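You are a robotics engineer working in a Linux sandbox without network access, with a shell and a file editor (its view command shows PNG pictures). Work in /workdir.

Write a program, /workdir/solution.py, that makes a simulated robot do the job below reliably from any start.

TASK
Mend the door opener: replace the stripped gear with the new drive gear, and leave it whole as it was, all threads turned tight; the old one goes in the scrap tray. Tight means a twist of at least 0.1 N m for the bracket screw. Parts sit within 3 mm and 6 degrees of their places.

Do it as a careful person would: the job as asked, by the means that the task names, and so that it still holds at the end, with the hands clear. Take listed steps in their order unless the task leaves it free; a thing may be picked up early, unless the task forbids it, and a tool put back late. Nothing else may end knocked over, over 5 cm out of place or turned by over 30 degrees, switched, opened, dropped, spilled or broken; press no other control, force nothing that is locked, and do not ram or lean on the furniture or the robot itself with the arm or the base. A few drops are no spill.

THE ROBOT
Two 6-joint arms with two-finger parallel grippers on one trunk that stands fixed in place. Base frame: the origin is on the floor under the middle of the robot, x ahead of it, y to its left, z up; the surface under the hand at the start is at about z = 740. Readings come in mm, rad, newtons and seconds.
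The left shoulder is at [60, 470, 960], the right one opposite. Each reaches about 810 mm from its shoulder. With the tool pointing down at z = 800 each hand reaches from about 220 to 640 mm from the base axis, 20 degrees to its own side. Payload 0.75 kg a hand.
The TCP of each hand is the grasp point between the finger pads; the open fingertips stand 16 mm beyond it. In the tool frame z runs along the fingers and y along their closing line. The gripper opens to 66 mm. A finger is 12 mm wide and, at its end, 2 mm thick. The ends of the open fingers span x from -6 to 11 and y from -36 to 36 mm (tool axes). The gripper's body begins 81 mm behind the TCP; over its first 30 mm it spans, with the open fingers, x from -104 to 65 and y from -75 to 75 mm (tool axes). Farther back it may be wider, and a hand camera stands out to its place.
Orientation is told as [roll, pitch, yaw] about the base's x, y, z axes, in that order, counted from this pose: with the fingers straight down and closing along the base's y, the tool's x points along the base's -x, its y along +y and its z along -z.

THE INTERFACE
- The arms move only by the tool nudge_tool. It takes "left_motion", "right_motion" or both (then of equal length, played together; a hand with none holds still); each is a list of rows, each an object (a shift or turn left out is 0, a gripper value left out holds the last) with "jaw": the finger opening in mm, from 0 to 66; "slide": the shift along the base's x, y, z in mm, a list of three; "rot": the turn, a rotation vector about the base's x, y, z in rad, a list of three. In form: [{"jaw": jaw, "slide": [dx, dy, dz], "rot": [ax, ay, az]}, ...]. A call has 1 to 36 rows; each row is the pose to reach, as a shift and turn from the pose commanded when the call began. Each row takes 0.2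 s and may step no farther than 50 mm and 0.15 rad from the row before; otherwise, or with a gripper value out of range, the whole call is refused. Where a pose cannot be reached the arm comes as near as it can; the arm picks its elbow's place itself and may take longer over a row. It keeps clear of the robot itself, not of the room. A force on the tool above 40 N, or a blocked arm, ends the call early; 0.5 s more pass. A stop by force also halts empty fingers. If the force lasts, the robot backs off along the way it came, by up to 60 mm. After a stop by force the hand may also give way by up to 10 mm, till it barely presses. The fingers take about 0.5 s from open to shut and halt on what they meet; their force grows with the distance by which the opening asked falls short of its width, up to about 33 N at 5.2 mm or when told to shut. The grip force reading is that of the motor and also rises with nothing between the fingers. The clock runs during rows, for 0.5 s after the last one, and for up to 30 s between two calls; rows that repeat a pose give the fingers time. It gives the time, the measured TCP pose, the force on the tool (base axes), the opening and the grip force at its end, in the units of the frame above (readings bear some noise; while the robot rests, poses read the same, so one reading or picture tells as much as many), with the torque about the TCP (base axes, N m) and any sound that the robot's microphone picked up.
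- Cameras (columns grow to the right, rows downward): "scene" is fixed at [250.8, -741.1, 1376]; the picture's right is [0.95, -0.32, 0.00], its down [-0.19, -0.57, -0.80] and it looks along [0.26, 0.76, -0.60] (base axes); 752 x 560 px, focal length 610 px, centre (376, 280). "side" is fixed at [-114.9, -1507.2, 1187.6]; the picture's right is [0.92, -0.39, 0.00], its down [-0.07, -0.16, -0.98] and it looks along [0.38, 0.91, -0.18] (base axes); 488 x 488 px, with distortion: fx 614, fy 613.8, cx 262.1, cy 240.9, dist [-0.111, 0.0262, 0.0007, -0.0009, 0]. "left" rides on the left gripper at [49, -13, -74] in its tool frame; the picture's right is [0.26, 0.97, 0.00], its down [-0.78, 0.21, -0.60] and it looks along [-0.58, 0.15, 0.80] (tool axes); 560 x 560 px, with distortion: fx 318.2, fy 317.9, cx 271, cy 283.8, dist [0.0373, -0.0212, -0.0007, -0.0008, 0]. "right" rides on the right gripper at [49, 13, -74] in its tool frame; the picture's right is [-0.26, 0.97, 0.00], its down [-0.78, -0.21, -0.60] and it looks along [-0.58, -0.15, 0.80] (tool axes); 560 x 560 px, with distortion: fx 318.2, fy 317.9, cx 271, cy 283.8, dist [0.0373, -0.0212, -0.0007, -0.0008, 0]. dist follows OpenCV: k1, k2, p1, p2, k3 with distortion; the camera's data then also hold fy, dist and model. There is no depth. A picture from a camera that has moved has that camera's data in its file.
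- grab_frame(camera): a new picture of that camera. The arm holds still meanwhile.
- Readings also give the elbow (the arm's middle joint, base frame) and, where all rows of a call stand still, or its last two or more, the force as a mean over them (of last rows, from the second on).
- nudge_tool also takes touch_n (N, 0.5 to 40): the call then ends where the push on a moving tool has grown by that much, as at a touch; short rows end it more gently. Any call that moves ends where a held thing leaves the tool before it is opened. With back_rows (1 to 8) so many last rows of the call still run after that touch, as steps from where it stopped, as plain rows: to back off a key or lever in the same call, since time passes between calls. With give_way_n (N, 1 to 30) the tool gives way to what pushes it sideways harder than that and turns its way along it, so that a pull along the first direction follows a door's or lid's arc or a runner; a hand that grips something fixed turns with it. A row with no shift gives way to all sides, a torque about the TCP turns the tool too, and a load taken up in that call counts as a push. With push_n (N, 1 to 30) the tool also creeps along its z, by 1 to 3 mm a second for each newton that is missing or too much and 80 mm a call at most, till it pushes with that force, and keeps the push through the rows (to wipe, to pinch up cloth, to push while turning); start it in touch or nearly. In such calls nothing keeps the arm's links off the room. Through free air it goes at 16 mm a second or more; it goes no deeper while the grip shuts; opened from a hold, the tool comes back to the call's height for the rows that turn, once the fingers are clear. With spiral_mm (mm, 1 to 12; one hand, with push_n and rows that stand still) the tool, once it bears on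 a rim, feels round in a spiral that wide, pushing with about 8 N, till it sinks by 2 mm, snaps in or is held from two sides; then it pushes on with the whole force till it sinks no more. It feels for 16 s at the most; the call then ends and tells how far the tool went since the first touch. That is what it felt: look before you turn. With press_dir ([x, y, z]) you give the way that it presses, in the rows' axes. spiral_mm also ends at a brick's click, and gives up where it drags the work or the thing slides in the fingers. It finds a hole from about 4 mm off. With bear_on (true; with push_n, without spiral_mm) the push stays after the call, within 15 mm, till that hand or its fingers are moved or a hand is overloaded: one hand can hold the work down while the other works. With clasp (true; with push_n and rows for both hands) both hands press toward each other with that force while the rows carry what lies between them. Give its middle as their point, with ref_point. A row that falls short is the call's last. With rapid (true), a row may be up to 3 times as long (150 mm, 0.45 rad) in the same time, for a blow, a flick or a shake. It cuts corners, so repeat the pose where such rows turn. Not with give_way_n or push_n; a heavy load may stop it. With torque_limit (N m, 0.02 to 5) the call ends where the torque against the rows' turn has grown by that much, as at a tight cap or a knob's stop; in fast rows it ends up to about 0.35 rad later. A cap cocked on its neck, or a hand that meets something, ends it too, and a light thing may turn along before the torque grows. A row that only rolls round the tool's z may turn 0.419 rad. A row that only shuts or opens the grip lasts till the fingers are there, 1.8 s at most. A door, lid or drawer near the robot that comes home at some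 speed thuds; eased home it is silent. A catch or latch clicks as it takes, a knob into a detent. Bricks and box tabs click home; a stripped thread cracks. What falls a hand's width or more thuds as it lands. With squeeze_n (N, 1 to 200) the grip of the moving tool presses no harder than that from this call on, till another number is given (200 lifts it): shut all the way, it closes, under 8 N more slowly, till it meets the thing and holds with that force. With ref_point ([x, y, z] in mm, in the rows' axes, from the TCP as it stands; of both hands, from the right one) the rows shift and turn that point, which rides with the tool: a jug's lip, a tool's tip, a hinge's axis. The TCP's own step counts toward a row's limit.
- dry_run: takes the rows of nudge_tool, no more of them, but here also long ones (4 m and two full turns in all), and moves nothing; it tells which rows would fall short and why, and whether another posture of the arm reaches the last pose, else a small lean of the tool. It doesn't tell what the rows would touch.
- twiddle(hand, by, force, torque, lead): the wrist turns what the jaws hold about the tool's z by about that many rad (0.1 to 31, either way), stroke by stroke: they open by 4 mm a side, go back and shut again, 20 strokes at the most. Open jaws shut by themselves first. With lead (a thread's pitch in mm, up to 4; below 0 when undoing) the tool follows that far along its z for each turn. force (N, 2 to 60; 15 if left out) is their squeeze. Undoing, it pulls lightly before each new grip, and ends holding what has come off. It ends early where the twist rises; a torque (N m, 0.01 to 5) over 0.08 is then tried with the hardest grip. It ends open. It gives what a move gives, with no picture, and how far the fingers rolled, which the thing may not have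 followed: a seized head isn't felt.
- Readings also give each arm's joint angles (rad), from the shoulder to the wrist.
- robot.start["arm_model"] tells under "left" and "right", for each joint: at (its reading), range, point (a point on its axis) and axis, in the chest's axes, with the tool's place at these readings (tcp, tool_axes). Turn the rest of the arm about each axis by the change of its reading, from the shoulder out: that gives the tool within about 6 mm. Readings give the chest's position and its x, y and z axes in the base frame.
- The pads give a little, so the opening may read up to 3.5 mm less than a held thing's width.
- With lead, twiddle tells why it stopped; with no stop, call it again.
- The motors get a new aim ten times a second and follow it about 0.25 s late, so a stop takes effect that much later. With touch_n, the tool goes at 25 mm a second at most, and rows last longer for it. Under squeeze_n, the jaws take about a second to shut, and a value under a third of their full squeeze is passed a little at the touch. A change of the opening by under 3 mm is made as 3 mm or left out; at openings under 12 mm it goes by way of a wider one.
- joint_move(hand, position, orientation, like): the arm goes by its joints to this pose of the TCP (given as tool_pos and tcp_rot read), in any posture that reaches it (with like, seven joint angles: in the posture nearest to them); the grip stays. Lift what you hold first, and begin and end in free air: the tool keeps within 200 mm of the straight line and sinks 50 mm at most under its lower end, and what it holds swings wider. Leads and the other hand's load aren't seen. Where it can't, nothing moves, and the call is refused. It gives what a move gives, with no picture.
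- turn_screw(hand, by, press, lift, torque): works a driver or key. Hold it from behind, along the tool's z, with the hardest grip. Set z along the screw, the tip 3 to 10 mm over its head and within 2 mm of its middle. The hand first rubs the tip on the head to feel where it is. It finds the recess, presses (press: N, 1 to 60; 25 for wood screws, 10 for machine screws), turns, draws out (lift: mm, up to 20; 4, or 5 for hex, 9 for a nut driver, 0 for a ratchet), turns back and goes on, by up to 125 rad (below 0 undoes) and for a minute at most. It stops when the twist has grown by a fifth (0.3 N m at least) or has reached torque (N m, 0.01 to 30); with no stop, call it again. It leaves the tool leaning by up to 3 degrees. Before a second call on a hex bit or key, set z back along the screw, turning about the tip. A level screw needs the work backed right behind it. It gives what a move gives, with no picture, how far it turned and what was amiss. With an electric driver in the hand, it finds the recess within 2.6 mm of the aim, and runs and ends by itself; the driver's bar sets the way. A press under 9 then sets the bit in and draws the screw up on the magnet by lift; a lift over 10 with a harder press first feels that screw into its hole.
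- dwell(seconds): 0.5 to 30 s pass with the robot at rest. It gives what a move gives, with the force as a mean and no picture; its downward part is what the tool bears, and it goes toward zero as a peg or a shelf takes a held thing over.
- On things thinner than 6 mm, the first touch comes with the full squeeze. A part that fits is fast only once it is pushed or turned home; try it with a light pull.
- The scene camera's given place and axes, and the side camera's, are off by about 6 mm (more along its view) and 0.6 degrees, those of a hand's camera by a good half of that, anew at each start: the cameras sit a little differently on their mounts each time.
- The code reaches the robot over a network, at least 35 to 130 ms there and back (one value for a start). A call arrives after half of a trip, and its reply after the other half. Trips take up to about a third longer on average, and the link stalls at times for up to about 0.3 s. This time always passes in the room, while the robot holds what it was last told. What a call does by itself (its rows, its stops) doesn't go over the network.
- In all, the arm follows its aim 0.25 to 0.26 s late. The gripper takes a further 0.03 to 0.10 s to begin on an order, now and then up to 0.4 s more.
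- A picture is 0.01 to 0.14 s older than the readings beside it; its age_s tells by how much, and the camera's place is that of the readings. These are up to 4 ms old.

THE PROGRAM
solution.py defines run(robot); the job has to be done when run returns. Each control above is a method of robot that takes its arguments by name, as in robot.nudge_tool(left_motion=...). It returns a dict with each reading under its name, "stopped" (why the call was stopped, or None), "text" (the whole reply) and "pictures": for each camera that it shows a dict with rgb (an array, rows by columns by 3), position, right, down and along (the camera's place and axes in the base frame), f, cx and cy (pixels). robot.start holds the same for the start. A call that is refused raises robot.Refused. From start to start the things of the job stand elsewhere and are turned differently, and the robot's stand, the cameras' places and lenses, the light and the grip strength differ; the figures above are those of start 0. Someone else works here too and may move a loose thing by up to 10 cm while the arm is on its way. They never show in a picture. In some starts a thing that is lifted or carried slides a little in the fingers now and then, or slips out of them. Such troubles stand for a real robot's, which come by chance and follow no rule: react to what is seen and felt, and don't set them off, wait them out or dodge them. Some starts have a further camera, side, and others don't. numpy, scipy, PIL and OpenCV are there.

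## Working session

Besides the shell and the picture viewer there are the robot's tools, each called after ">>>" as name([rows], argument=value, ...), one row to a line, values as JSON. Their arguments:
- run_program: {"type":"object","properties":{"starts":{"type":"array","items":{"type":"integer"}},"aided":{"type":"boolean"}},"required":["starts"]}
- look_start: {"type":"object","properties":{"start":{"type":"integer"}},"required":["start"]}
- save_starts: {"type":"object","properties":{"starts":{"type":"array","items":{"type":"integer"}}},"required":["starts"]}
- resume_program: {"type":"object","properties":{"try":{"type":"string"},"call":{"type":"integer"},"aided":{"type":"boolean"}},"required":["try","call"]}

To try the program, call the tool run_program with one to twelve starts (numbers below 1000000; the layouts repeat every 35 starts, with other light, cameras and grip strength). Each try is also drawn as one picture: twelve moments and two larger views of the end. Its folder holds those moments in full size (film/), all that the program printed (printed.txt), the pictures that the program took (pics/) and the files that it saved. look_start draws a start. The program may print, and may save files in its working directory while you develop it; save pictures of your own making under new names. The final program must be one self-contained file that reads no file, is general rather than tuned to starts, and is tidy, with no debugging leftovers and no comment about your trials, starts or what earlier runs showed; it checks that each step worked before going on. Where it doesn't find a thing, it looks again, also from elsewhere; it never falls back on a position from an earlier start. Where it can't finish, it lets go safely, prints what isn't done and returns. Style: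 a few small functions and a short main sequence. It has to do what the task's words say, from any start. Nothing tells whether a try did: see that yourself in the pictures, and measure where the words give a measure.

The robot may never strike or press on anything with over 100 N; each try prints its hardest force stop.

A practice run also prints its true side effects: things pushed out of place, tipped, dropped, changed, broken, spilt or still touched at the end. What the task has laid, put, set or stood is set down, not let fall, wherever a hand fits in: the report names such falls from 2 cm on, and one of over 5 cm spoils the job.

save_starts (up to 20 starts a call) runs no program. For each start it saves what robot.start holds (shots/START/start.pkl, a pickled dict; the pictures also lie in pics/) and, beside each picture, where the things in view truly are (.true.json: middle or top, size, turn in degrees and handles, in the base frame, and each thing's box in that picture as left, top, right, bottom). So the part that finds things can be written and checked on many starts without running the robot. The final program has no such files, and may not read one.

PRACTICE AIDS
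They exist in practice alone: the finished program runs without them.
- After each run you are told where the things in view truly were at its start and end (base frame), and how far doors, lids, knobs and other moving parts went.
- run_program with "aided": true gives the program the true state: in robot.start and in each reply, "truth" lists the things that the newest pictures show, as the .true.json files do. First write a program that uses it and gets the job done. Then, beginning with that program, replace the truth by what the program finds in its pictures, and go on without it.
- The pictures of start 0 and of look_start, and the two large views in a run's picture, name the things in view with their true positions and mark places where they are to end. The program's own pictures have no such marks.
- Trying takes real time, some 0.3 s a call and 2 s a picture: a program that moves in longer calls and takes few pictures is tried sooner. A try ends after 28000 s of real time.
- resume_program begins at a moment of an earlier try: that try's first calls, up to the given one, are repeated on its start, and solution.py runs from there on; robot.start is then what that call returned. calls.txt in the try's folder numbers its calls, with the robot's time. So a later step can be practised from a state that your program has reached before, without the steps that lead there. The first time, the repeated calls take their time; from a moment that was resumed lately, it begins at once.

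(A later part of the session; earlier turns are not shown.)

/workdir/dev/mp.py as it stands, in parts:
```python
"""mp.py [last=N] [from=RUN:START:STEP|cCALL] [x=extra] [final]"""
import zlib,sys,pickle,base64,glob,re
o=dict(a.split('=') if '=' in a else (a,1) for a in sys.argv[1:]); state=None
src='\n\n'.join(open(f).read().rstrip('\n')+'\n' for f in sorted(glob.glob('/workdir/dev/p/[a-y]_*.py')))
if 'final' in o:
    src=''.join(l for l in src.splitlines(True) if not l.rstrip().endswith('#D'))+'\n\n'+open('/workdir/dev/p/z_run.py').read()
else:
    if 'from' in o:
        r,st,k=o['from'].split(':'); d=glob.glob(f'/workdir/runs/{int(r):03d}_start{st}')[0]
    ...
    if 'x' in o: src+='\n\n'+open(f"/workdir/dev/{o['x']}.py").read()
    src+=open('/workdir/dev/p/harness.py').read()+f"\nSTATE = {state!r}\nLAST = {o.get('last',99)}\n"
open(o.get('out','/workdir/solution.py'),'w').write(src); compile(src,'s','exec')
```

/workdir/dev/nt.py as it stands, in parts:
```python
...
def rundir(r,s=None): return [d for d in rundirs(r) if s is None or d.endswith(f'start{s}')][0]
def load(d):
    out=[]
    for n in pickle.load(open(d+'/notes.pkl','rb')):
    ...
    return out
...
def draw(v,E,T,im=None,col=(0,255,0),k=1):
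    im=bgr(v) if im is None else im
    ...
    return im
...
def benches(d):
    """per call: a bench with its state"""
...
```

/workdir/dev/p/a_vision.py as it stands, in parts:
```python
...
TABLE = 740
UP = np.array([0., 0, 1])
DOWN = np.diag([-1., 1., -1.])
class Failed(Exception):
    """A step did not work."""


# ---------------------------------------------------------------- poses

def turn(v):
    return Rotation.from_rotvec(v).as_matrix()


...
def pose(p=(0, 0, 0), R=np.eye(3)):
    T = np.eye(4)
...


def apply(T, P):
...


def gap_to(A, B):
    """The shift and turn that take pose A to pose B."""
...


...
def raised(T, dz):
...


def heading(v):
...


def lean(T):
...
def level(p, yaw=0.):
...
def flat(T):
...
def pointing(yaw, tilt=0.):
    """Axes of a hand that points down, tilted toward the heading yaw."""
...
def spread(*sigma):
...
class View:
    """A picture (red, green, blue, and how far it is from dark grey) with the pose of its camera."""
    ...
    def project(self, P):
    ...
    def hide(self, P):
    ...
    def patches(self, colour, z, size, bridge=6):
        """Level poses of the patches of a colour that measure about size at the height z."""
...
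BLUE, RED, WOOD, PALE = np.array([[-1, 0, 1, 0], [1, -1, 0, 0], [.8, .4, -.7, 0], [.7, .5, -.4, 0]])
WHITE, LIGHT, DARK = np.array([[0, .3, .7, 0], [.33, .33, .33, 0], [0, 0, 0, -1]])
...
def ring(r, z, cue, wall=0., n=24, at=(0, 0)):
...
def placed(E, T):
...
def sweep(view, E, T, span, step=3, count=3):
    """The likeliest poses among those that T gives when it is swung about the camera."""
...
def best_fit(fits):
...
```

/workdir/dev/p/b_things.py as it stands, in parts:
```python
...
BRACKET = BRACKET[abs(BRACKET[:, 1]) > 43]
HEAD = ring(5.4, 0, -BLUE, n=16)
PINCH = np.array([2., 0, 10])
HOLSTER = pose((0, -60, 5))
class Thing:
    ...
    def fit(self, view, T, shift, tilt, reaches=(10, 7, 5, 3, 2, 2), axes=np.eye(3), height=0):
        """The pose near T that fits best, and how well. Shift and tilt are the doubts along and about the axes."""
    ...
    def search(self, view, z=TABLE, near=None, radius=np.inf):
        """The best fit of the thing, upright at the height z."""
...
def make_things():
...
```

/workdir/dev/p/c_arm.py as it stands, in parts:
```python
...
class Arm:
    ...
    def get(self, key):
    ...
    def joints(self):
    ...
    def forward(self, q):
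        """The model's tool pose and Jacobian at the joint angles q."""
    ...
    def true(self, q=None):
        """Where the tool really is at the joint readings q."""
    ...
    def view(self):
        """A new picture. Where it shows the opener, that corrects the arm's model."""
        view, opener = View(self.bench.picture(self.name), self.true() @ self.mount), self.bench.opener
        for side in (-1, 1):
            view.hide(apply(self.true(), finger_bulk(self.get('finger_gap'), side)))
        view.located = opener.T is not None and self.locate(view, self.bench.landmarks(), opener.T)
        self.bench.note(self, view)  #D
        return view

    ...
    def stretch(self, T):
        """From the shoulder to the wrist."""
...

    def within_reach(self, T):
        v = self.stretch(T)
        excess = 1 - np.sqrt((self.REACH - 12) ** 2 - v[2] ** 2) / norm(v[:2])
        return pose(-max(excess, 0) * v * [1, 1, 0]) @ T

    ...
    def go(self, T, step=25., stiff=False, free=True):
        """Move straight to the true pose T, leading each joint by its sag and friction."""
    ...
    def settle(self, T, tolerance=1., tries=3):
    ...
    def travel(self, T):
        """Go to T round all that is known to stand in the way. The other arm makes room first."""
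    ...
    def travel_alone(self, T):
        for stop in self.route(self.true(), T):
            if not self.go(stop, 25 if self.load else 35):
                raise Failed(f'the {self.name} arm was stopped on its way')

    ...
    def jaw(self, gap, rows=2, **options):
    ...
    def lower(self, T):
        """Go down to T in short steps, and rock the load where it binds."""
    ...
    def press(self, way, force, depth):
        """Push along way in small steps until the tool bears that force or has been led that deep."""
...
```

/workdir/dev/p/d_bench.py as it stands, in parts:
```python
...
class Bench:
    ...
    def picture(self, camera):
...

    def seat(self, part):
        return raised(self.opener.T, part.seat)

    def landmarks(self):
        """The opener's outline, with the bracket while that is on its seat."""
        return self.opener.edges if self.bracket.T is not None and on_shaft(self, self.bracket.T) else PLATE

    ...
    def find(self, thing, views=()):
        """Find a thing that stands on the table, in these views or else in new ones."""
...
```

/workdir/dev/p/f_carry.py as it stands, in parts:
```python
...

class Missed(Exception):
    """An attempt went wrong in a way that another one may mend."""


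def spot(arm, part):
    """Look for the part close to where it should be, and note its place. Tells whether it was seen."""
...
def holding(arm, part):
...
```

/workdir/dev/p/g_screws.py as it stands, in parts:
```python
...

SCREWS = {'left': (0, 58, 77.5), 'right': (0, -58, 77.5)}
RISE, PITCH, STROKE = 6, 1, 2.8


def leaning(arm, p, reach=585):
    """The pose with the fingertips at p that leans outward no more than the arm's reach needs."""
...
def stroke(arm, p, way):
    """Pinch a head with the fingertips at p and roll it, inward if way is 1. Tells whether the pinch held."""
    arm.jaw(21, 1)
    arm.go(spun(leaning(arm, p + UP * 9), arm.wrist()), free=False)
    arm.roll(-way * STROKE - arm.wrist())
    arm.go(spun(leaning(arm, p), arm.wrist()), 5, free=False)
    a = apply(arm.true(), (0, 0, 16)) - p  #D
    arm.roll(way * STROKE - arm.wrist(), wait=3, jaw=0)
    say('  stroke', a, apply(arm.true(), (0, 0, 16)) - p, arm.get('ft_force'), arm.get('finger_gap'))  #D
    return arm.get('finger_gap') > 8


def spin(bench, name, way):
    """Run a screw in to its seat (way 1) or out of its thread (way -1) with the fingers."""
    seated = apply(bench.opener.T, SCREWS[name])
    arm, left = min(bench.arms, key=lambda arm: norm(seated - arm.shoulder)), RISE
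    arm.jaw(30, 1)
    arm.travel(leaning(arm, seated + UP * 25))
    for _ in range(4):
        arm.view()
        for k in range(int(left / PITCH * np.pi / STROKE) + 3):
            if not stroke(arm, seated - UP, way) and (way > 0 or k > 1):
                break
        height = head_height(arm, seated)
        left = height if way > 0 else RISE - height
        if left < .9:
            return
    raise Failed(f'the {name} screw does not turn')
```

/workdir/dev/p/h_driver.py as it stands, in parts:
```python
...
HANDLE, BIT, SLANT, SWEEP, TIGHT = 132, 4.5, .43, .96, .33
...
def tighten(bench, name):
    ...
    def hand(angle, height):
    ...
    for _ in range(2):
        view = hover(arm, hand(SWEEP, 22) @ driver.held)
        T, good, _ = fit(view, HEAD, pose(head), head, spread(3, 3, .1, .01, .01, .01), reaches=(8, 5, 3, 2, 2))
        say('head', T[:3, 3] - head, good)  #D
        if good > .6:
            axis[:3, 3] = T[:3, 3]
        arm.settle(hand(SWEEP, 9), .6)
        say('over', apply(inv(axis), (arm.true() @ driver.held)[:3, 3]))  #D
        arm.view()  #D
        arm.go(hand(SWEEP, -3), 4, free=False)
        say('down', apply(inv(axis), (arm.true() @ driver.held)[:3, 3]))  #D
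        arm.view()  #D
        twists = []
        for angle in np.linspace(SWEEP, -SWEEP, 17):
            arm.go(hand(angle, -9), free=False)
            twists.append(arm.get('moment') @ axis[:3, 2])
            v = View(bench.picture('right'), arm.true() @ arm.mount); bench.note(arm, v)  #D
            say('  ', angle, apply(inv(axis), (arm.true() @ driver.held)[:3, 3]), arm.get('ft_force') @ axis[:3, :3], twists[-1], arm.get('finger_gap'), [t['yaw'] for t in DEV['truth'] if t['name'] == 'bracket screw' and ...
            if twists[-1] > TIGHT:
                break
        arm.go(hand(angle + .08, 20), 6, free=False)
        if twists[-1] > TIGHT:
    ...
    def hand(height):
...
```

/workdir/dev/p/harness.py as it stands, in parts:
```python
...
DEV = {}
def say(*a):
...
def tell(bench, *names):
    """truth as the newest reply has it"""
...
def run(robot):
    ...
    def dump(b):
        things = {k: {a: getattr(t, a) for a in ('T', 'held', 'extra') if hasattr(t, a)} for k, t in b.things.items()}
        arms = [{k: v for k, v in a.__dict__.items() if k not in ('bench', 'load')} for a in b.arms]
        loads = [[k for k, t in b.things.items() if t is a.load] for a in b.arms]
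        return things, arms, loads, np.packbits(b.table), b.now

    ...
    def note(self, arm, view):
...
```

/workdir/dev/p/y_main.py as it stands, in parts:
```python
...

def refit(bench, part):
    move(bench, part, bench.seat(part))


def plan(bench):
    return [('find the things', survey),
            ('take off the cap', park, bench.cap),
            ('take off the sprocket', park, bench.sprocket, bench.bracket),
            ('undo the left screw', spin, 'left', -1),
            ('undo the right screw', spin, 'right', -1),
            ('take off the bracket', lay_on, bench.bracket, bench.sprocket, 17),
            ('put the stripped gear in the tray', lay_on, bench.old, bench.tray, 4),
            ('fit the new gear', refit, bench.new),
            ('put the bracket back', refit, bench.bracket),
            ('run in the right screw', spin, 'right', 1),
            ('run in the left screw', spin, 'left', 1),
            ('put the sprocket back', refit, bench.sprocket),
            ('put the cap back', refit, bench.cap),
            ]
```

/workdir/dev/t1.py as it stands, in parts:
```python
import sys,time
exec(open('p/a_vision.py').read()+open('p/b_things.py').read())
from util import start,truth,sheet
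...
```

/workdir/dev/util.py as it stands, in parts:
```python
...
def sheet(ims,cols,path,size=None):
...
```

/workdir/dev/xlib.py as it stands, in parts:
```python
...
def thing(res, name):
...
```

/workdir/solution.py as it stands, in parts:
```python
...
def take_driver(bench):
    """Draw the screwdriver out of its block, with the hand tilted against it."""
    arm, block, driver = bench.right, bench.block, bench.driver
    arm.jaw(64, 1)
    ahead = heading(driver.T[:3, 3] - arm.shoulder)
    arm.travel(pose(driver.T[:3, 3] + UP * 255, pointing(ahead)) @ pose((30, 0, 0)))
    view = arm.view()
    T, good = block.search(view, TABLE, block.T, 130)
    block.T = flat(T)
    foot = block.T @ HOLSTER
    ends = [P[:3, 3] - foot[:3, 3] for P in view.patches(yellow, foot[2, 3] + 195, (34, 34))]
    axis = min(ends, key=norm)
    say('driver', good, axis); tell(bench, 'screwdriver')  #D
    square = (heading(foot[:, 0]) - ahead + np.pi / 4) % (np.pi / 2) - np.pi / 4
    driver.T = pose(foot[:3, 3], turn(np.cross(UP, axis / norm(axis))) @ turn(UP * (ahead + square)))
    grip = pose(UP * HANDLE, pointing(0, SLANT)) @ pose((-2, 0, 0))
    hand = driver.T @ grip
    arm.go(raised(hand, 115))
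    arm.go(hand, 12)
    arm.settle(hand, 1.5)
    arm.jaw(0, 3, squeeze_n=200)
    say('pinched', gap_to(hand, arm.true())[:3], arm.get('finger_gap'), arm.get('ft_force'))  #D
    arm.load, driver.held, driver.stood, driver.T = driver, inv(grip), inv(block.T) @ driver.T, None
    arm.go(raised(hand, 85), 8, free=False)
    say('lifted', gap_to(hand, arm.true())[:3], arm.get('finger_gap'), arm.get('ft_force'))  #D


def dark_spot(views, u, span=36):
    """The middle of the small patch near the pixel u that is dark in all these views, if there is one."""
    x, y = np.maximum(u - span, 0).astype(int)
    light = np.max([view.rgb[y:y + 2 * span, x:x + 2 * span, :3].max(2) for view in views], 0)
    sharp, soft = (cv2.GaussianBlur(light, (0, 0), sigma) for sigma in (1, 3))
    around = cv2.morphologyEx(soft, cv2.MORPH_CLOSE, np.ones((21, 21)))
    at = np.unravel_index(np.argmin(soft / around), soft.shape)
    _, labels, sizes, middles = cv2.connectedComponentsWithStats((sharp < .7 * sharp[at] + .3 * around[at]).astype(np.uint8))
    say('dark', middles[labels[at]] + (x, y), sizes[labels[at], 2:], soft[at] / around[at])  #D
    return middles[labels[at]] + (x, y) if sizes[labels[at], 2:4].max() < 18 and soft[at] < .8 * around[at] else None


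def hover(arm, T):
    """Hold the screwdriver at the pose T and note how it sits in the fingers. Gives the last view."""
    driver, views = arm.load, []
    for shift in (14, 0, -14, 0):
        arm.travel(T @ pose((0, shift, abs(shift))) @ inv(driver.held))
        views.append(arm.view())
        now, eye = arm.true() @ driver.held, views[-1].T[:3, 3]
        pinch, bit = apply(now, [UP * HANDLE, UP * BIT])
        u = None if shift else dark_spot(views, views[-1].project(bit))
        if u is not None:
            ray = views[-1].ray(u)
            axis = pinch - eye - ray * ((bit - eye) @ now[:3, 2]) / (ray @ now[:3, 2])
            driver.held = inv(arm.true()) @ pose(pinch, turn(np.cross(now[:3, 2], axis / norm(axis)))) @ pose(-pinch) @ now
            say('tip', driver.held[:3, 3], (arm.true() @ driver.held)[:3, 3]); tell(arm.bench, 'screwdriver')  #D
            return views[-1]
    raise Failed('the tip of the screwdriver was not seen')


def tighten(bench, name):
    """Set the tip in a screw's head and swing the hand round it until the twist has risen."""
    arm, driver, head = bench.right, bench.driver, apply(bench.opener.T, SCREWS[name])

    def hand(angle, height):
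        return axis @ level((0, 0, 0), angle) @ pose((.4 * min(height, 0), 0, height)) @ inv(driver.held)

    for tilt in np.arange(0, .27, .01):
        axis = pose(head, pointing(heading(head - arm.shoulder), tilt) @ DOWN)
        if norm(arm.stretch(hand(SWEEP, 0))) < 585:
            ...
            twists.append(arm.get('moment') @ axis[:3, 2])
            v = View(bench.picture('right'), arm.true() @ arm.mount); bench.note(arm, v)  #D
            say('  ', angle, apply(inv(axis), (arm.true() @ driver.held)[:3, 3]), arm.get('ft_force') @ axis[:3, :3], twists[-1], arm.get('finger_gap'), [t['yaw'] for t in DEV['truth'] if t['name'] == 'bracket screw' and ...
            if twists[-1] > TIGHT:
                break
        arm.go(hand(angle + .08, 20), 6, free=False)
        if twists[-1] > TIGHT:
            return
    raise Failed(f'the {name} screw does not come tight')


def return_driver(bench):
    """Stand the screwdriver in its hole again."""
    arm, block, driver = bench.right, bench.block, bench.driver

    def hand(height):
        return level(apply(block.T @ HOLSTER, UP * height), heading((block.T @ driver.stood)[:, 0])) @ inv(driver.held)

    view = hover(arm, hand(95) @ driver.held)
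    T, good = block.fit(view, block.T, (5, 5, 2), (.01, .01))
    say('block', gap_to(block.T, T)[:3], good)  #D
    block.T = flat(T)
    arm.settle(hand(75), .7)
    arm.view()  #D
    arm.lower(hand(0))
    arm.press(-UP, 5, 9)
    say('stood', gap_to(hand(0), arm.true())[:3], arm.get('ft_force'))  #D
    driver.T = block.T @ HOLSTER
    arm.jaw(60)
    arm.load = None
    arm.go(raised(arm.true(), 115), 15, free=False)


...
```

View /workdir/dev/a.png

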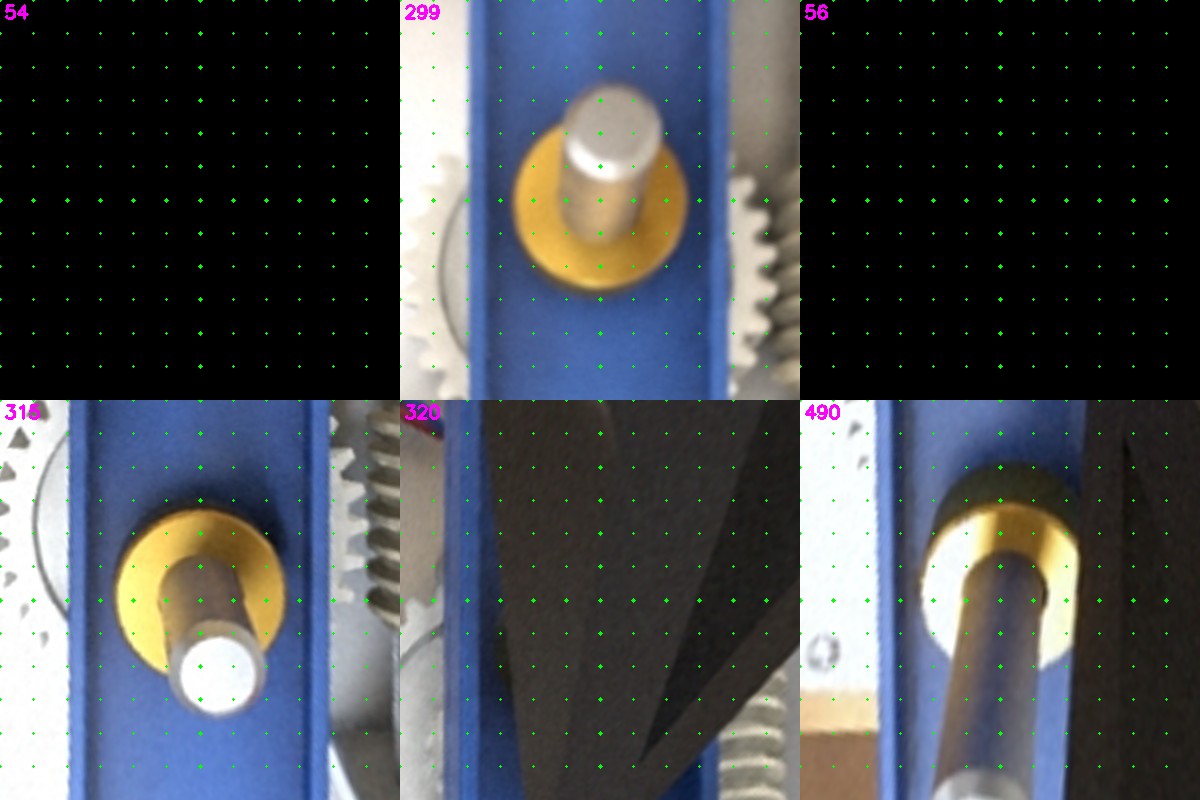

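```bash
cd /workdir/dev; cat > t7.py <<'E'
from nt import *
d=rundir(48); V={v.n:v for v in load(d)}; B=dict(benches(d))
E2=np.vstack([make_things()['opener'].edges, ring(13,85,-BLUE),*[placed(HEAD,pose(p)) for p in SCREWS.values()]])
ims=[]
for n in (502,504,547):
    b=B[501]; b.now=B[n].now if n in B else None; arm=b.right; v=V[n]
    q,tool=arm.joints(),arm.true(); v.T=tool@arm.mount
    v.hide(apply(tool@b.driver.held,np.vstack([ring(17,z,RED,n=8)[:,:3] for z in (88,130)])))
    drift = .0005 + abs(q - arm.seen_at)[[0, 1, 2, 2, 2, 5]] * [.012, .012, .012, .012, .012, .0024]
    doubt = arm.doubt + spread(*drift, .2, .2, .2)
    H = np.hstack([arm.forward(q + arm.bias[:6])[1], np.eye(6)[:, :3]])
    S = H @ doubt @ H.T + spread(.1, .1, .1, .001, .001, .001); print('S',np.sqrt(np.diag(S))*[1,1,1,57,57,57])
    where=b.opener.T; E=E2
    R=[]
    for g in sweep(v,E,where,60,3,4)+[where]:
        T,good,left=fit(v,E,where,tool[:3,3],S,g); print('  ',gap_to(tool,where@inv(T)@tool)*[1,1,1,57,57,57],'%.2f'%good,np.sqrt(np.diag(left))[:3]); R.append((T,good))
    im=draw(v,E,best_fit(R)[0]); im[v.hidden>0]//=2; ims.append(im[:300])
sheet(ims,3,'a.png')
E
python3 t7.py
```

```text
S [ 4.22  3.89 10.13  1.18  1.21  0.57]
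   [ 0.38 -0.91  1.53 -0.1  -0.22 -0.1 ] 0.73 [0.69 0.74 0.57]
   [-0.66  2.5   0.77  0.43 -0.46 -0.09] 0.53 [0.68 0.87 0.63]
   [ 0.3  -0.92  1.52 -0.1  -0.24 -0.11] 0.73 [0.68 0.74 0.57]
   [-0.24  7.47 -0.52  1.57 -0.34 -0.04] 0.49 [0.78 1.48 0.74]
   [ 0.31 -0.93  1.53 -0.1  -0.24 -0.11] 0.73 [0.68 0.74 0.57]
S [ 4.47  4.14 10.95  1.28  1.31  0.59]
   [-0.86 -1.26  1.52 -0.14 -0.51 -0.19] 0.75 [0.62 0.69 0.53]
   [-0.87  2.37  0.85  0.47 -0.51 -0.19] 0.59 [0.66 1.06 0.59]
   [-0.86 -1.25  1.53 -0.14 -0.51 -0.19] 0.75 [0.62 0.69 0.53]
   [-0.04  5.92 -0.42  1.3  -0.25 -0.34] 0.52 [0.85 1.12 0.75]
   [-0.87 -1.25  1.52 -0.14 -0.51 -0.19] 0.74 [0.62 0.69 0.53]
S [ 4.32  4.05 10.36  1.23  1.25  0.56]
   [ 0.29 -1.39  1.68 -0.2  -0.35 -0.13] 0.76 [0.74 0.74 0.56]
   [-0.25  2.27  0.7   0.44 -0.45 -0.16] 0.55 [0.74 0.9  0.68]
   [ 0.28 -1.39  1.68 -0.2  -0.36 -0.13] 0.74 [0.74 0.74 0.56]
   [-0.47  3.6   0.21  0.8  -0.48 -0.18] 0.53 [0.7  1.26 0.69]
   [ 0.29 -1.38  1.68 -0.2  -0.35 -0.13] 0.75 [0.74 0.74 0.56]
```

View /workdir/dev/a.png

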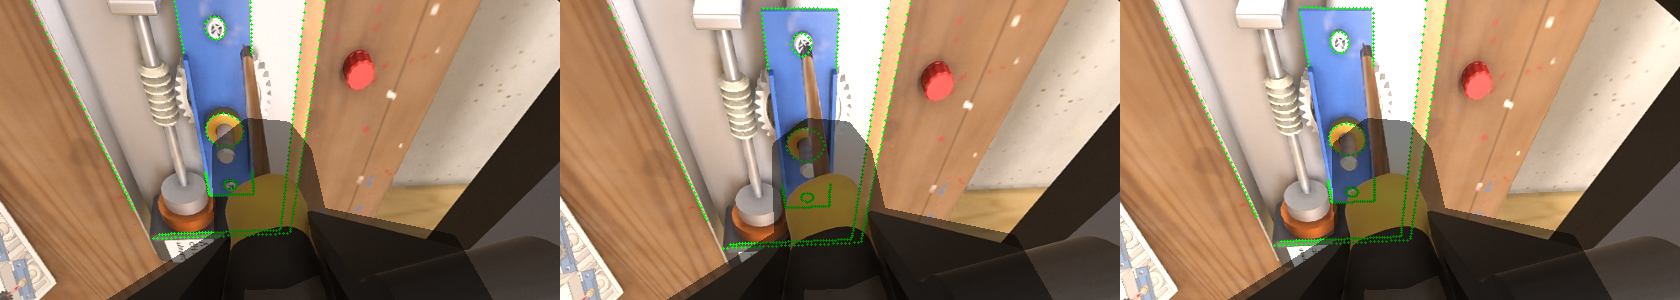

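```bash
cd /workdir/dev; python3 - <<'E'
import re
def sub(f,a,b):
    s=open(f).read(); assert s.count(a)==1,(f,a,s.count(a)); open(f,'w').write(s.replace(a,b))
sub('p/b_things.py',"HEAD = ring(5.4, 0, -BLUE, n=16)\n","""SCREWS = {'left': (0, 58, 77.5), 'right': (0, -58, 77.5)}
HEAD = ring(5.4, 0, -BLUE, n=16)
FITTINGS = np.vstack([ring(13, 85, -BLUE), *(placed(HEAD, pose(p)) for p in SCREWS.values())])
HANDLE_BULK = np.vstack([ring(r, z, DARK, n=8)[:, :3] for r, z in ((10, 97), (16, 110), (16, 135))])
""")
sub('p/g_screws.py',"SCREWS = {'left': (0, 58, 77.5), 'right': (0, -58, 77.5)}\n","")
sub('p/d_bench.py','''        """The opener's outline, with the bracket while that is on its seat."""
''','''        """The opener's outline: with the bracket while that is on, and its fittings while the screwdriver is out."""
        if self.right.load is self.driver:
            return np.vstack([self.opener.edges, FITTINGS])
''')
sub('p/c_arm.py',"""        view.located =""","""        if self.load is self.bench.driver:
            view.hide(apply(self.true() @ self.load.held, HANDLE_BULK))
        view.located =""")
sub('p/h_driver.py',"""        arm.view()  #D
        arm.go(hand(SWEEP, -3), 4, free=False)
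""","""        arm.view()  #D
        arm.settle(hand(SWEEP, 5), .6)
        say('over', apply(inv(axis), (arm.true() @ driver.held)[:3, 3]))  #D
        arm.view()  #D
        arm.go(hand(SWEEP, -3), 4, free=False)
""")
E
python3 mp.py from=43:2:11 last=0 x=x2
```

```text
resume 043_start2 call 490
```

>>> resume_program(try="043_start2", call=490, aided=true)

```text
start 2: the program ran to its end; ended at 1021 s after 103 calls; force stops 0; side effects: none; picture: runs/049_start2/film.png
truly, at the start (base frame, mm): new drive gear middle [603.0, 124.0, 755.0], turned 151.0 degrees; bearing bracket middle [450.0, 60.0, 818.0], turned -90.0 degrees; chain sprocket middle [450.0, 60.0, 833.0], turned -90.0 degrees; bracket screw middle [450.0, 118.0, 811.0], turned -90.0 degrees; bracket screw middle [450.0, 2.0, 811.0], turned -90.0 degrees; shaft cap middle [450.0, 60.0, 851.0], turned -90.0 degrees; stripped gear middle [450.0, 60.0, 789.0], turned -90.0 degrees; scrap tray inside top [627.0, -147.0, 744.0], turned 11.0 degrees; cross screwdriver middle [332.0, -287.0, 848.0], turned -124.0 degrees; screw block middle [346.0, -225.0, 775.0], turned -106.0 degrees; scrap tray middle [627.0, -147.0, 754.0], turned -79.0 degrees
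truly, at the end (base frame, mm): new drive gear middle [450.0, 60.0, 789.0], turned 96.0 degrees; bearing bracket middle [450.0, 61.0, 818.0], turned -89.0 degrees; chain sprocket middle [311.0, -22.0, 748.0], turned -106.0 degrees; bracket screw middle [450.0, 118.0, 811.0], turned 119.0 degrees; bracket screw middle [450.0, 2.0, 811.0], turned 104.0 degrees; shaft cap middle [336.0, 62.0, 748.0], turned -100.0 degrees; stripped gear middle [642.0, -150.0, 759.0], turned -113.0 degrees; scrap tray inside top [627.0, -147.0, 744.0], turned 11.0 degrees; cross screwdriver middle [329.0, -290.0, 848.0], turned -131.0 degrees; screw block middle [346.0, -225.0, 775.0], turned -106.0 degrees; scrap tray middle [627.0, -147.0, 754.0], turned -79.0 degrees
 490   902 ## end 0 cpu 0.38
```

```bash
cd /workdir/runs; cat $(ls -d 0* | tail -1)/say.txt | cut -c1-170 | head -120
```

```text
 490   902 ## end 0 cpu 0.38
 491   903   route left [array([446., 125., 859.]), array([ 300.,  400., 1060.])] room 13.63 12.63
 492   908   route right [array([ 298., -400., 1069.]), array([ 302., -291., 1000.])] room 31.13 15
 494   911   locate right [-1.64  0.61 -1.06] [0.13 0.21 0.02] 1.00 [2.9  1.85 3.45]
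 494   911 driver 0.75 [  5.46   0.14 195.  ]
 494   911    * cross screwdriver [332.0, -287.0, 848.0] -124.00 86
 500   922 pinched [0.76 1.29 0.55] 25.2 [ 2.3  0.7 -0.2]
 501   926 lifted [-2.75  0.04 86.54] 25.2 [ 0.9  0.8 -4.9]
 501   926 lean 0.04 584.07
 501   926   route right [array([ 327., -275.,  964.]), array([427.,   1., 986.])] room 21.50 15
 503   929   locate right [ 0.58 -1.05  1.06] [-0.2  -0.24 -0.07] 0.73 [0.67 0.71 0.56]
 503   929   route right [array([427.,  -1., 981.]), array([441.,   5., 972.])] room 5.95 4.95
 505   931   locate right [0.15 0.12 0.11] [ 0.02  0.   -0.02] 0.59 [0.52 0.61 0.46]
 505   931 dark [244.16  47.17] [11 11 92] 0.5270614
 505   931 tip [ 57.12  -0.49 119.94] [443.85   4.61 835.  ]
 505   931    * cross screwdriver [449.0, -8.0, 937.0] -34.00 88
 505   931 head [-0.31  0.04  0.  ] 0.94
 508   934 over [-0.88 -0.81  6.97]
 509   934   locate right [-0.21  0.13  0.02] [ 0.03  0.05 -0.02] 0.65 [0.44 0.51 0.39]
 512   937 over [ 0.96 -0.35  6.25]
 513   937   locate right [ 0.1  -0.02 -0.11] [ 0.   -0.   -0.02] 0.67 [0.4  0.47 0.36]
 514   939 down [-0.05  0.56 -0.85]
 515   939   locate right [ 0.02 -0.07  0.18] [ 0.04 -0.02 -0.02] 0.63 [0.37 0.44 0.35]
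 517   940    0.96 [ 0.49  0.51 -0.52] [-4.02  0.11  7.87] -0.03 25.2 [119.0]
 519   941    0.84 [ 0.37  0.43 -0.58] [ 8.99 -2.64  7.75] 0.27 25.2 [116.0]
 521   943    0.72 [ 0.16  0.5  -0.58] [ 9.6  -2.21  5.72] 0.29 25.2 [110.0]
 523   945    0.60 [ 0.03  0.38 -0.56] [ 9.51 -2.06  6.53] 0.40 25.2 [104.0]
 524   947 lean 0.26 605.23
 524   947   route right [array([440.,   6., 963.]), array([440.,   6., 990.]), array([397.,  70., 990.]), array([408.,  84., 978.])] room -5.26 -6.26
 528   952   locate right [ 0.83 -1.06 -0.59] [-0.05  0.12 -0.05] 0.78 [0.42 0.42 0.51]
 528   952   route right [array([407.,  83., 974.]), array([423.,  92., 967.])] room -40.32 -41.32
 530   953   locate right [0.7  0.64 0.99] [ 0.14 -0.08 -0.02] 0.75 [0.46 0.48 0.67]
 530   953 dark [269.33  68.06] [ 20  32 330] 0.50051665
 530   953   route right [array([422.,  92., 972.]), array([434.,  94., 984.])] room -78.90 -79.90
 532   954   locate right [-0.22 -0.31 -0.63] [-0.12  0.16  0.05] 0.75 [0.4  0.38 0.56]
 532   954   route right [array([425.,  84., 970.]), array([423.,  92., 967.])] room -40.32 -41.32
 534   956   locate right [-0.08 -0.13 -0.35] [-0.02  0.12  0.03] 0.79 [0.36 0.34 0.46]
 534   956 dark [244.48  46.69] [11 11 90] 0.5193801
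 534   956 tip [ 57.27  -0.27 119.87] [438.6  116.52 831.96]
 534   956    * cross screwdriver [431.0, 85.0, 931.0] 44.00 95
 534   956 head [ 0.09  0.1  -0.  ] 1.00
 537   959 over [ 4.46 -1.76 16.45]
 538   959   locate right [1.03 0.65 2.31] [ 0.26 -0.3  -0.08] 0.66 [0.4  0.47 0.68]
 541   962 over [-0.89 -0.56  2.36]
 542   962   locate right [-0.03  0.04 -0.63] [-0.1   0.05  0.02] 0.63 [0.38 0.44 0.58]
 543   964 down [ 0.51 -1.02  7.09]
 544   964   locate right [0.25 0.07 0.29] [-0.   -0.03  0.01] 0.63 [0.38 0.43 0.58]
 546   965    0.96 [-1.54 -1.24  2.69] [-0.24 -0.05  2.24] 0.02 25.2 [138.0]
 548   967    0.84 [ 0.97 -0.82  1.98] [ 1.87 -0.66  1.67] 0.10 25.2 [138.0]
 550   968    0.72 [ 0.59 -1.04  1.88] [14.08 -2.46  2.67] 0.08 25.2 [138.0]
 552   970    0.60 [ 0.21 -0.79  1.66] [10.28 -0.67  2.65] 0.05 25.2 [138.0]
 554   972    0.48 [ 0.02 -1.    1.65] [10.44 -1.42  4.15] 0.06 25.2 [138.0]
 556   974    0.36 [-0.22 -1.14  1.78] [10.56 -1.7   3.4 ] 0.01 25.2 [138.0]
 558   976    0.24 [ 0.14 -0.94  1.68] [ 3.9  -0.87 12.  ] 0.00 25.2 [138.0]
 560   978    0.12 [-0.02 -1.1   1.88] [-3.14 -1.23 12.01] -0.04 25.2 [138.0]
 562   980    0.00 [ 0.48 -1.09  1.54] [ 2.12 -0.06 14.75] -0.02 25.2 [138.0]
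 564   982    -0.12 [ 0.43 -1.2   1.46] [-11.1   -0.58  12.47] 0.00 25.2 [138.0]
 566   984    -0.24 [ 0.42 -1.08  1.39] [-7.65 -0.81 11.86] 0.02 25.2 [138.0]
 568   985    -0.36 [ 0.18 -1.03  1.  ] [-9.01 -1.69 10.57] 0.19 25.2 [137.0]
 570   987    -0.48 [ 0.49 -1.17  1.22] [-10.54  -1.61  11.5 ] 0.24 25.2 [132.0]
 572   989    -0.60 [ 0.62 -0.79  1.32] [-10.12  -1.45  12.11] 0.29 25.2 [126.0]
 574   991    -0.72 [ 1.02 -0.77  1.33] [-7.13 -0.68 10.9 ] 0.36 25.2 [120.0]
 575   993   route right [array([424.,  91., 957.]), array([418.,  78., 990.]), array([ 313., -272.,  990.]), array([ 313., -272.,  986.])] room 1.25 0.25
 579  1000   locate right [41.22 -1.6  33.67] [  0.02 -11.5   -1.7 ] 0.19 [2.64 2.42 4.53]
 579  1000   route right [array([ 311., -273.,  986.]), array([ 326., -275.,  972.])] room 30.00 15
 581  1002   locate right [43.93 -1.72 34.13] [  0.14 -11.59  -2.  ] 0.18 [2.65 2.37 4.42]
 581  1002 dark [245.22  45.87] [ 9 11 76] 0.5890736
 581  1002 tip [ 57.48   0.2  119.77] [ 323.48 -279.52  836.64]
 581  1002    * cross screwdriver [330.0, -288.0, 943.0] -111.00 87
 581  1002 block [-1.18 -2.67 -2.47] 0.62
 585  1005   locate right [46.81 -1.11 33.32] [  0.27 -11.79  -2.2 ] 0.20 [2.7  2.36 4.11]
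 586  1007    lower [ 0.27  0.37 60.76] [1.4 0.2 2.2]
 587  1009    lower [-0.55  1.59 46.48] [0.8 0.2 2.2]
 588  1012    lower [ 0.44  1.14 31.73] [-0.1  0.5  2.5]
 589  1014    lower [-0.64  1.36 17.04] [ 0.8 -0.6  3.1]
 590  1016    lower [-0.44  0.99  2.48] [1.3 0.7 1.9]
 591  1017 stood [0.28 1.04 0.81] [-0.7 -1.2  7.3]
```

```bash
cd /workdir/dev; python3 t5.py 49 2 505,509,513,515,534,542,544,557,579,581,585
```

```text
(no output)
```

View /workdir/dev/a.png

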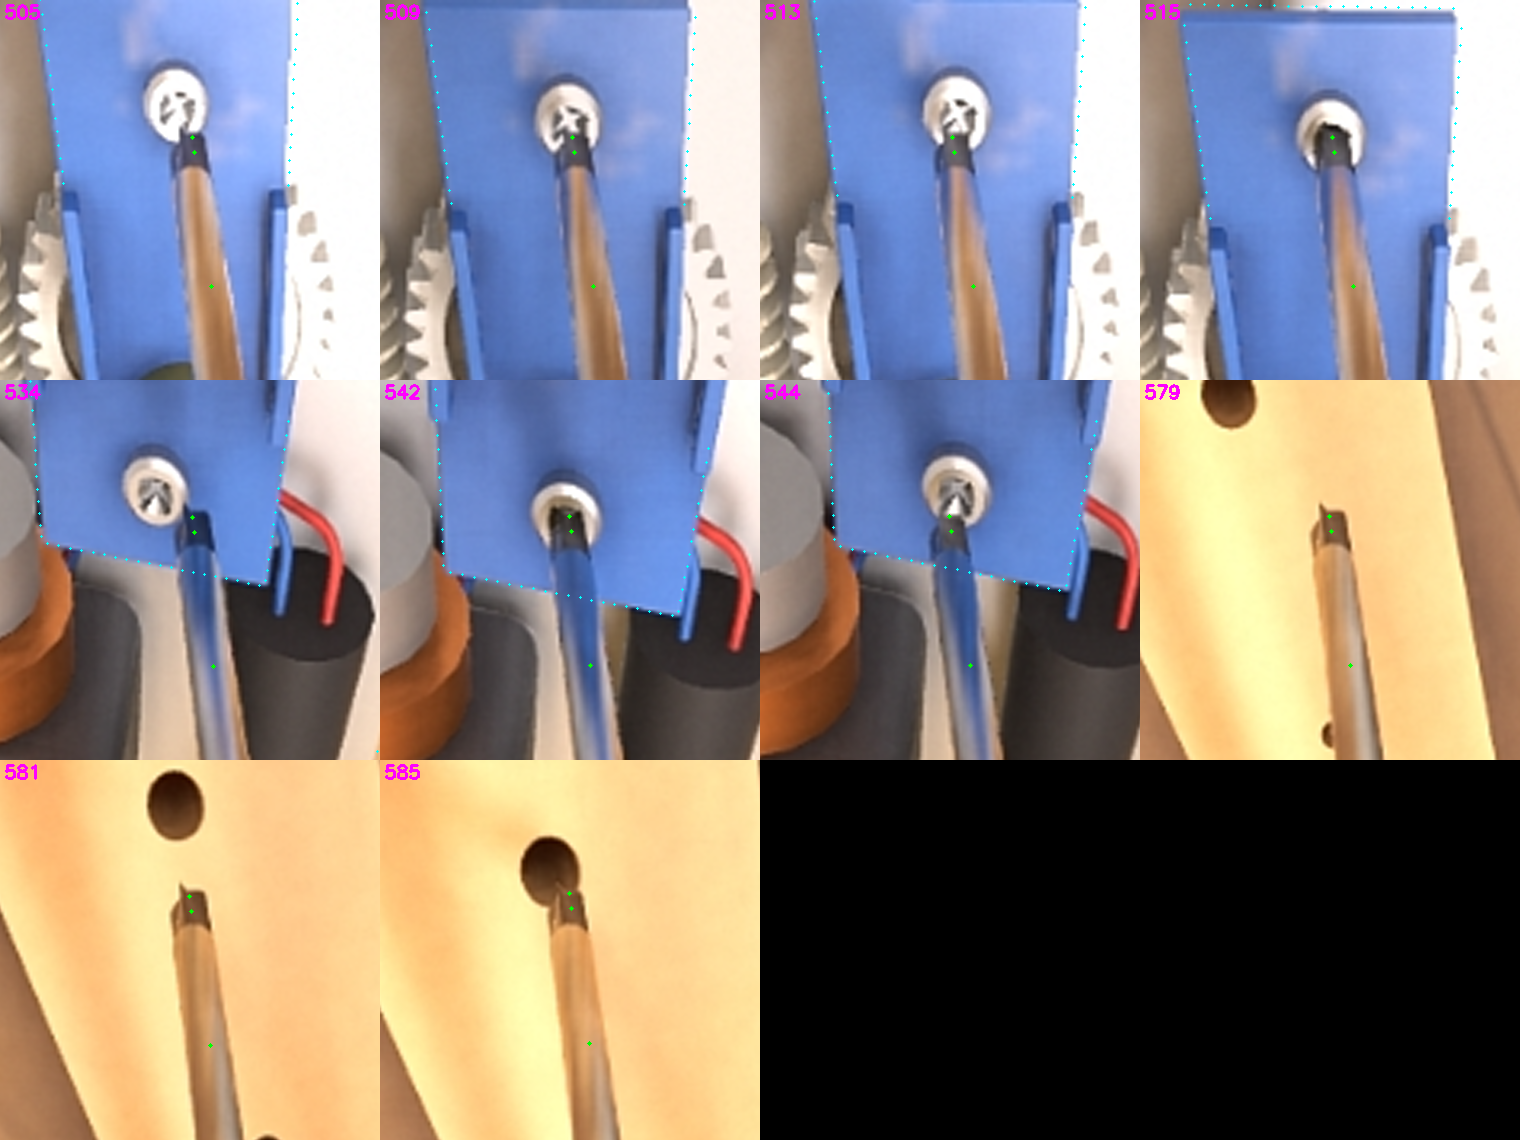

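```bash
cd /workdir/dev; cat > ed.py <<'E'
def sub(f,a,b,n=1):
    f='/workdir/dev/p/'+f; s=open(f).read(); assert s.count(a)==n,(f,a,s.count(a)); open(f,'w').write(s.replace(a,b))
E
cat > p/h_driver.py <<'E'
# ---------------------------------------------------------------- tightening with the screwdriver

HANDLE, BIT, SLANT, SWEEP, TIGHT = 132, 4.5, .43, .9, .3


def take_driver(bench):
    """Draw the screwdriver out of its block, with the hand tilted against it."""
    arm, block, driver = bench.nearest(bench.driver.T), bench.block, bench.driver
    arm.jaw(64, 1)
    for _ in range(4):
        ahead, was = heading(driver.T[:3, 3] - arm.shoulder), block.T
        arm.travel(arm.within_reach(pose(driver.T[:3, 3] + UP * 255, pointing(ahead)) @ pose((30, 0, 0))))
        view = arm.view()
        T, good = block.search(view, TABLE, block.T, 130)
        say('block', gap_to(block.T, T)[:3], good); tell(bench, 'screw block', 'screwdriver')  #D
        if good > .55:
            block.T = flat(T)
        else:
            bench.find(block)
        driver.T = block.T @ HOLSTER
        ends = [P[:3, 3] - driver.T[:3, 3] for P in view.patches(yellow, driver.T[2, 3] + 195, (34, 34))]
        axis = min(ends, key=norm, default=np.full(3, 99))
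        say('driver', axis)  #D
        if good > .55 and norm((block.T - was)[:2, 3]) < 25 and norm(axis[:2]) < 18:
            break
    else:
        raise Failed('the screwdriver was not found in its block')
    square = (heading(driver.T[:, 0]) - ahead + np.pi / 4) % (np.pi / 2) - np.pi / 4
    driver.T = pose(driver.T[:3, 3], turn(np.cross(UP, axis / norm(axis))) @ turn(UP * (ahead + square)))
    grip = pose(UP * HANDLE, pointing(0, SLANT)) @ pose((-2, 0, 0))
    hand = driver.T @ grip
    arm.go(raised(hand, 115))
    arm.go(hand, 12)
    arm.settle(hand, 1.5)
    arm.jaw(0, 3, squeeze_n=200)
    say('pinched', gap_to(hand, arm.true())[:3], arm.get('finger_gap'), arm.get('ft_force'))  #D
    arm.load, driver.held, driver.yaw, driver.T = driver, inv(grip), ahead + square, None
    arm.go(raised(hand, 85), 8, free=False)
    say('lifted', gap_to(hand, arm.true())[:3], arm.get('finger_gap'), arm.get('ft_force'))  #D
    if not holding(arm, driver):
        raise Missed('the screwdriver is not in the hand')


def dark_spot(views, u, span=36):
    """The middle of the small patch near the pixel u that is dark in all these views, if there is one."""
    x, y = np.maximum(u - span, 0).astype(int)
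    light = np.max([view.rgb[y:y + 2 * span, x:x + 2 * span, :3].max(2) for view in views], 0)
    sharp, soft = (cv2.GaussianBlur(light, (0, 0), sigma) for sigma in (1, 3))
    around = cv2.morphologyEx(soft, cv2.MORPH_CLOSE, np.ones((21, 21)))
    at = np.unravel_index(np.argmin(soft / around), soft.shape)
    _, labels, sizes, middles = cv2.connectedComponentsWithStats((sharp < .7 * sharp[at] + .3 * around[at]).astype(np.uint8))
    say('dark', middles[labels[at]] + (x, y), sizes[labels[at], 2:], soft[at] / around[at])  #D
    return middles[labels[at]] + (x, y) if sizes[labels[at], 2:4].max() < 18 and soft[at] < .8 * around[at] else None


def hover(arm, T):
    """Hold the screwdriver at the pose T and note how it sits in the fingers. Gives the last view."""
    driver, views = arm.load, []
    for shift in (14, 0, -14, 0):
        arm.travel(arm.within_reach(T @ pose((0, shift, abs(shift))) @ inv(driver.held), 2))
        views.append(arm.view())
        now, eye = arm.true() @ driver.held, views[-1].T[:3, 3]
        pinch, bit = apply(now, [UP * HANDLE, UP * BIT])
        u = None if shift else dark_spot(views, views[-1].project(bit))
        if u is not None:
            ray = views[-1].ray(u)
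            axis = pinch - eye - ray * ((bit - eye) @ now[:3, 2]) / (ray @ now[:3, 2])
            driver.held = inv(arm.true()) @ pose(pinch, turn(np.cross(now[:3, 2], axis / norm(axis)))) @ pose(-pinch) @ now
            say('tip', driver.held[:3, 3], (arm.true() @ driver.held)[:3, 3]); tell(arm.bench, 'screwdriver')  #D
            return views[-1]
    raise Missed('the tip of the screwdriver was not seen')


def pinpoint(view, E, p):
    """Where the view shows the small round mark E that should lie at the point p."""
    T, good, _ = best_fit(fit(view, E, pose(p), p, spread(4, 4, .1, .01, .01, .01), guess, (5, 3, 2, 2))
                          for guess in sweep(view, E, pose(p), 15, 2, 2) + [pose(p)])
    say('pinpoint', T[:3, 3] - p, good)  #D
    return T[:3, 3] if good > .6 else p


def driving(arm, head, angle, height):
    """The screwdriver's pose over a head, leaning outward no more than the arm's reach needs."""
    for tilt in np.arange(0, .33, .01):
        T = pose(head, pointing(heading(head - arm.shoulder), tilt) @ DOWN) @ level((0, 0, 0), angle)
        if norm(arm.stretch(T @ inv(arm.load.held))) < 586:
            break
    return T @ pose((.4 * min(height, 0), 0, height))


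def tighten(bench, name):
    """Set the tip in a screw's head and swing the hand round it until the twist has risen."""
    arm, driver, place = bench.holder(), bench.driver, apply(bench.opener.T, SCREWS[name])
    for shift in ((0, 0, 0), (0, 0, 0), (1.5, 0, 0), (-1.5, 0, 0), (0, 1.5, 0), (0, -1.5, 0)):
        head = pinpoint(hover(arm, driving(arm, place, SWEEP, 22)), HEAD, place) + shift
        say('lean', lean(driving(arm, head, SWEEP, 0)), lean(driving(arm, head, 0, 0)))  #D
        arm.settle(driving(arm, head, SWEEP, 6) @ inv(driver.held), .6)
        say('over', (arm.true() @ driver.held)[:3, 3] - head)  #D
        arm.go(driving(arm, head, SWEEP, -3) @ inv(driver.held), 4, free=False)
        say('down', (arm.true() @ driver.held)[:3, 3] - head)  #D
        twists, tight = [0], False
        for angle in np.linspace(SWEEP, -SWEEP, 17):
            T = driving(arm, head, angle, -10)
            arm.go(T @ inv(driver.held), free=False)
            twists.append(arm.get('moment') @ T[:3, 2])
            v = View(bench.picture(arm.name), arm.true() @ arm.mount); bench.note(arm, v)  #D
            say('  ', angle, (arm.true() @ driver.held)[:3, 3] - head, arm.get('ft_force') @ T[:3, :3], twists[-1], arm.get('finger_gap'), [t['yaw'] for t in DEV.get('truth', []) if t['name'] == 'bracket screw' and abs(t['centre'][1] - head[1]) < 30])  #D
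            tight = min(twists[-2:]) > TIGHT or twists[-1] > 1.5 * TIGHT
            if tight:
                break
        arm.go(driving(arm, head, angle + .08, 20) @ inv(driver.held), 6, free=False)
        if tight:
            return
    raise Failed(f'the {name} screw does not come tight')


def return_driver(bench):
    """Stand the screwdriver in its hole again."""
    arm, block, driver = bench.holder(), bench.block, bench.driver
    for _ in range(4):
        view = hover(arm, level(apply(block.T @ HOLSTER, UP * 95), driver.yaw))
        T, good = block.fit(view, block.T, (5, 5, 2), (.01, .01))
        say('block', gap_to(block.T, T)[:3], good)  #D
        block.T = flat(T) if good > .45 else block.T
        foot = level(pinpoint(view, HOLE, apply(block.T @ HOLSTER, UP * 65)) - UP * 65, driver.yaw)
        hand = foot @ inv(driver.held)
        arm.settle(raised(hand, 75), .7)
        arm.view()  #D
        arm.lower(hand)
        arm.press(-UP, 5, 9)
        say('stood', gap_to(hand, arm.true())[:3], arm.get('ft_force'))  #D
        if arm.true()[2, 3] < hand[2, 3] + 15:
            arm.jaw(60)
            arm.load, driver.T = None, foot
            arm.go(raised(arm.true(), 115), 15, free=False)
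            return
        arm.go(raised(hand, 90), 8, free=False)
    raise Failed('the screwdriver does not go into its block')
E
python3 - <<'E'
from ed import sub
sub('b_things.py',"PINCH =","HOLE = ring(4.5, 0, -LIGHT, n=16)\nPINCH =")
sub('c_arm.py',"def within_reach(self, T):","def within_reach(self, T, spare=12):")
sub('c_arm.py',"(self.REACH - 12)","(self.REACH - spare)")
sub('c_arm.py',"raise Failed(f'the {self.name} arm was stopped","raise Missed(f'the {self.name} arm was stopped")
sub('f_carry.py','''class Missed(Exception):
    """An attempt went wrong in a way that another one may mend."""


''','')
sub('a_vision.py','''    """A step did not work."""
''','''    """A step did not work."""


class Missed(Failed):
    """An attempt went wrong in a way that another one may mend."""
''')
sub('d_bench.py',"        if self.right.load is self.driver:","        if any(arm.load is self.driver for arm in self.arms):")
sub('d_bench.py',"    def seat(self, part):",'''    def nearest(self, T):
        return min(self.arms, key=lambda arm: norm(T[:3, 3] - arm.shoulder))

    def holder(self):
        return next((arm for arm in self.arms if arm.load), None)

    def seat(self, part):''')
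sub('g_screws.py',"min(bench.arms, key=lambda arm: norm(seated - arm.shoulder)), RISE","bench.nearest(pose(seated)), RISE")
sub('y_main.py',"""def refit(""",'''def inspect(bench, thing):
    """Look at a thing on the table from close by."""
    for _ in range(3):
        arm = bench.nearest(thing.T)
        ahead = heading(thing.T[:3, 3] - arm.shoulder)
        arm.jaw(66, 1)
        arm.travel(arm.within_reach(pose(thing.T[:3, 3] + UP * 170, pointing(ahead, .2)) @ pose((30, 0, 0))))
        if spot(arm, thing):
            return
        bench.find(thing)


def go_home(bench):
    for arm in bench.arms:
        arm.travel_alone(arm.home)


def refit(''')
sub('y_main.py',"""            ('put the stripped""","""            ('find the scrap tray', inspect, bench.tray),
            ('put the stripped""")
sub('y_main.py',"""            ('put the sprocket back'""","""            ('take the screwdriver', take_driver),
            ('tighten the right screw', tighten, 'right'),
            ('tighten the left screw', tighten, 'left'),
            ('put the screwdriver back', return_driver),
            ('put the sprocket back'""")
sub('y_main.py',"""            ]""","""            ('clear the hands', go_home)]""")
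sub('harness.py',"('T', 'held', 'extra')","('T', 'held', 'extra', 'yaw')")
E
python3 mp.py
```

```text
(no output)
```

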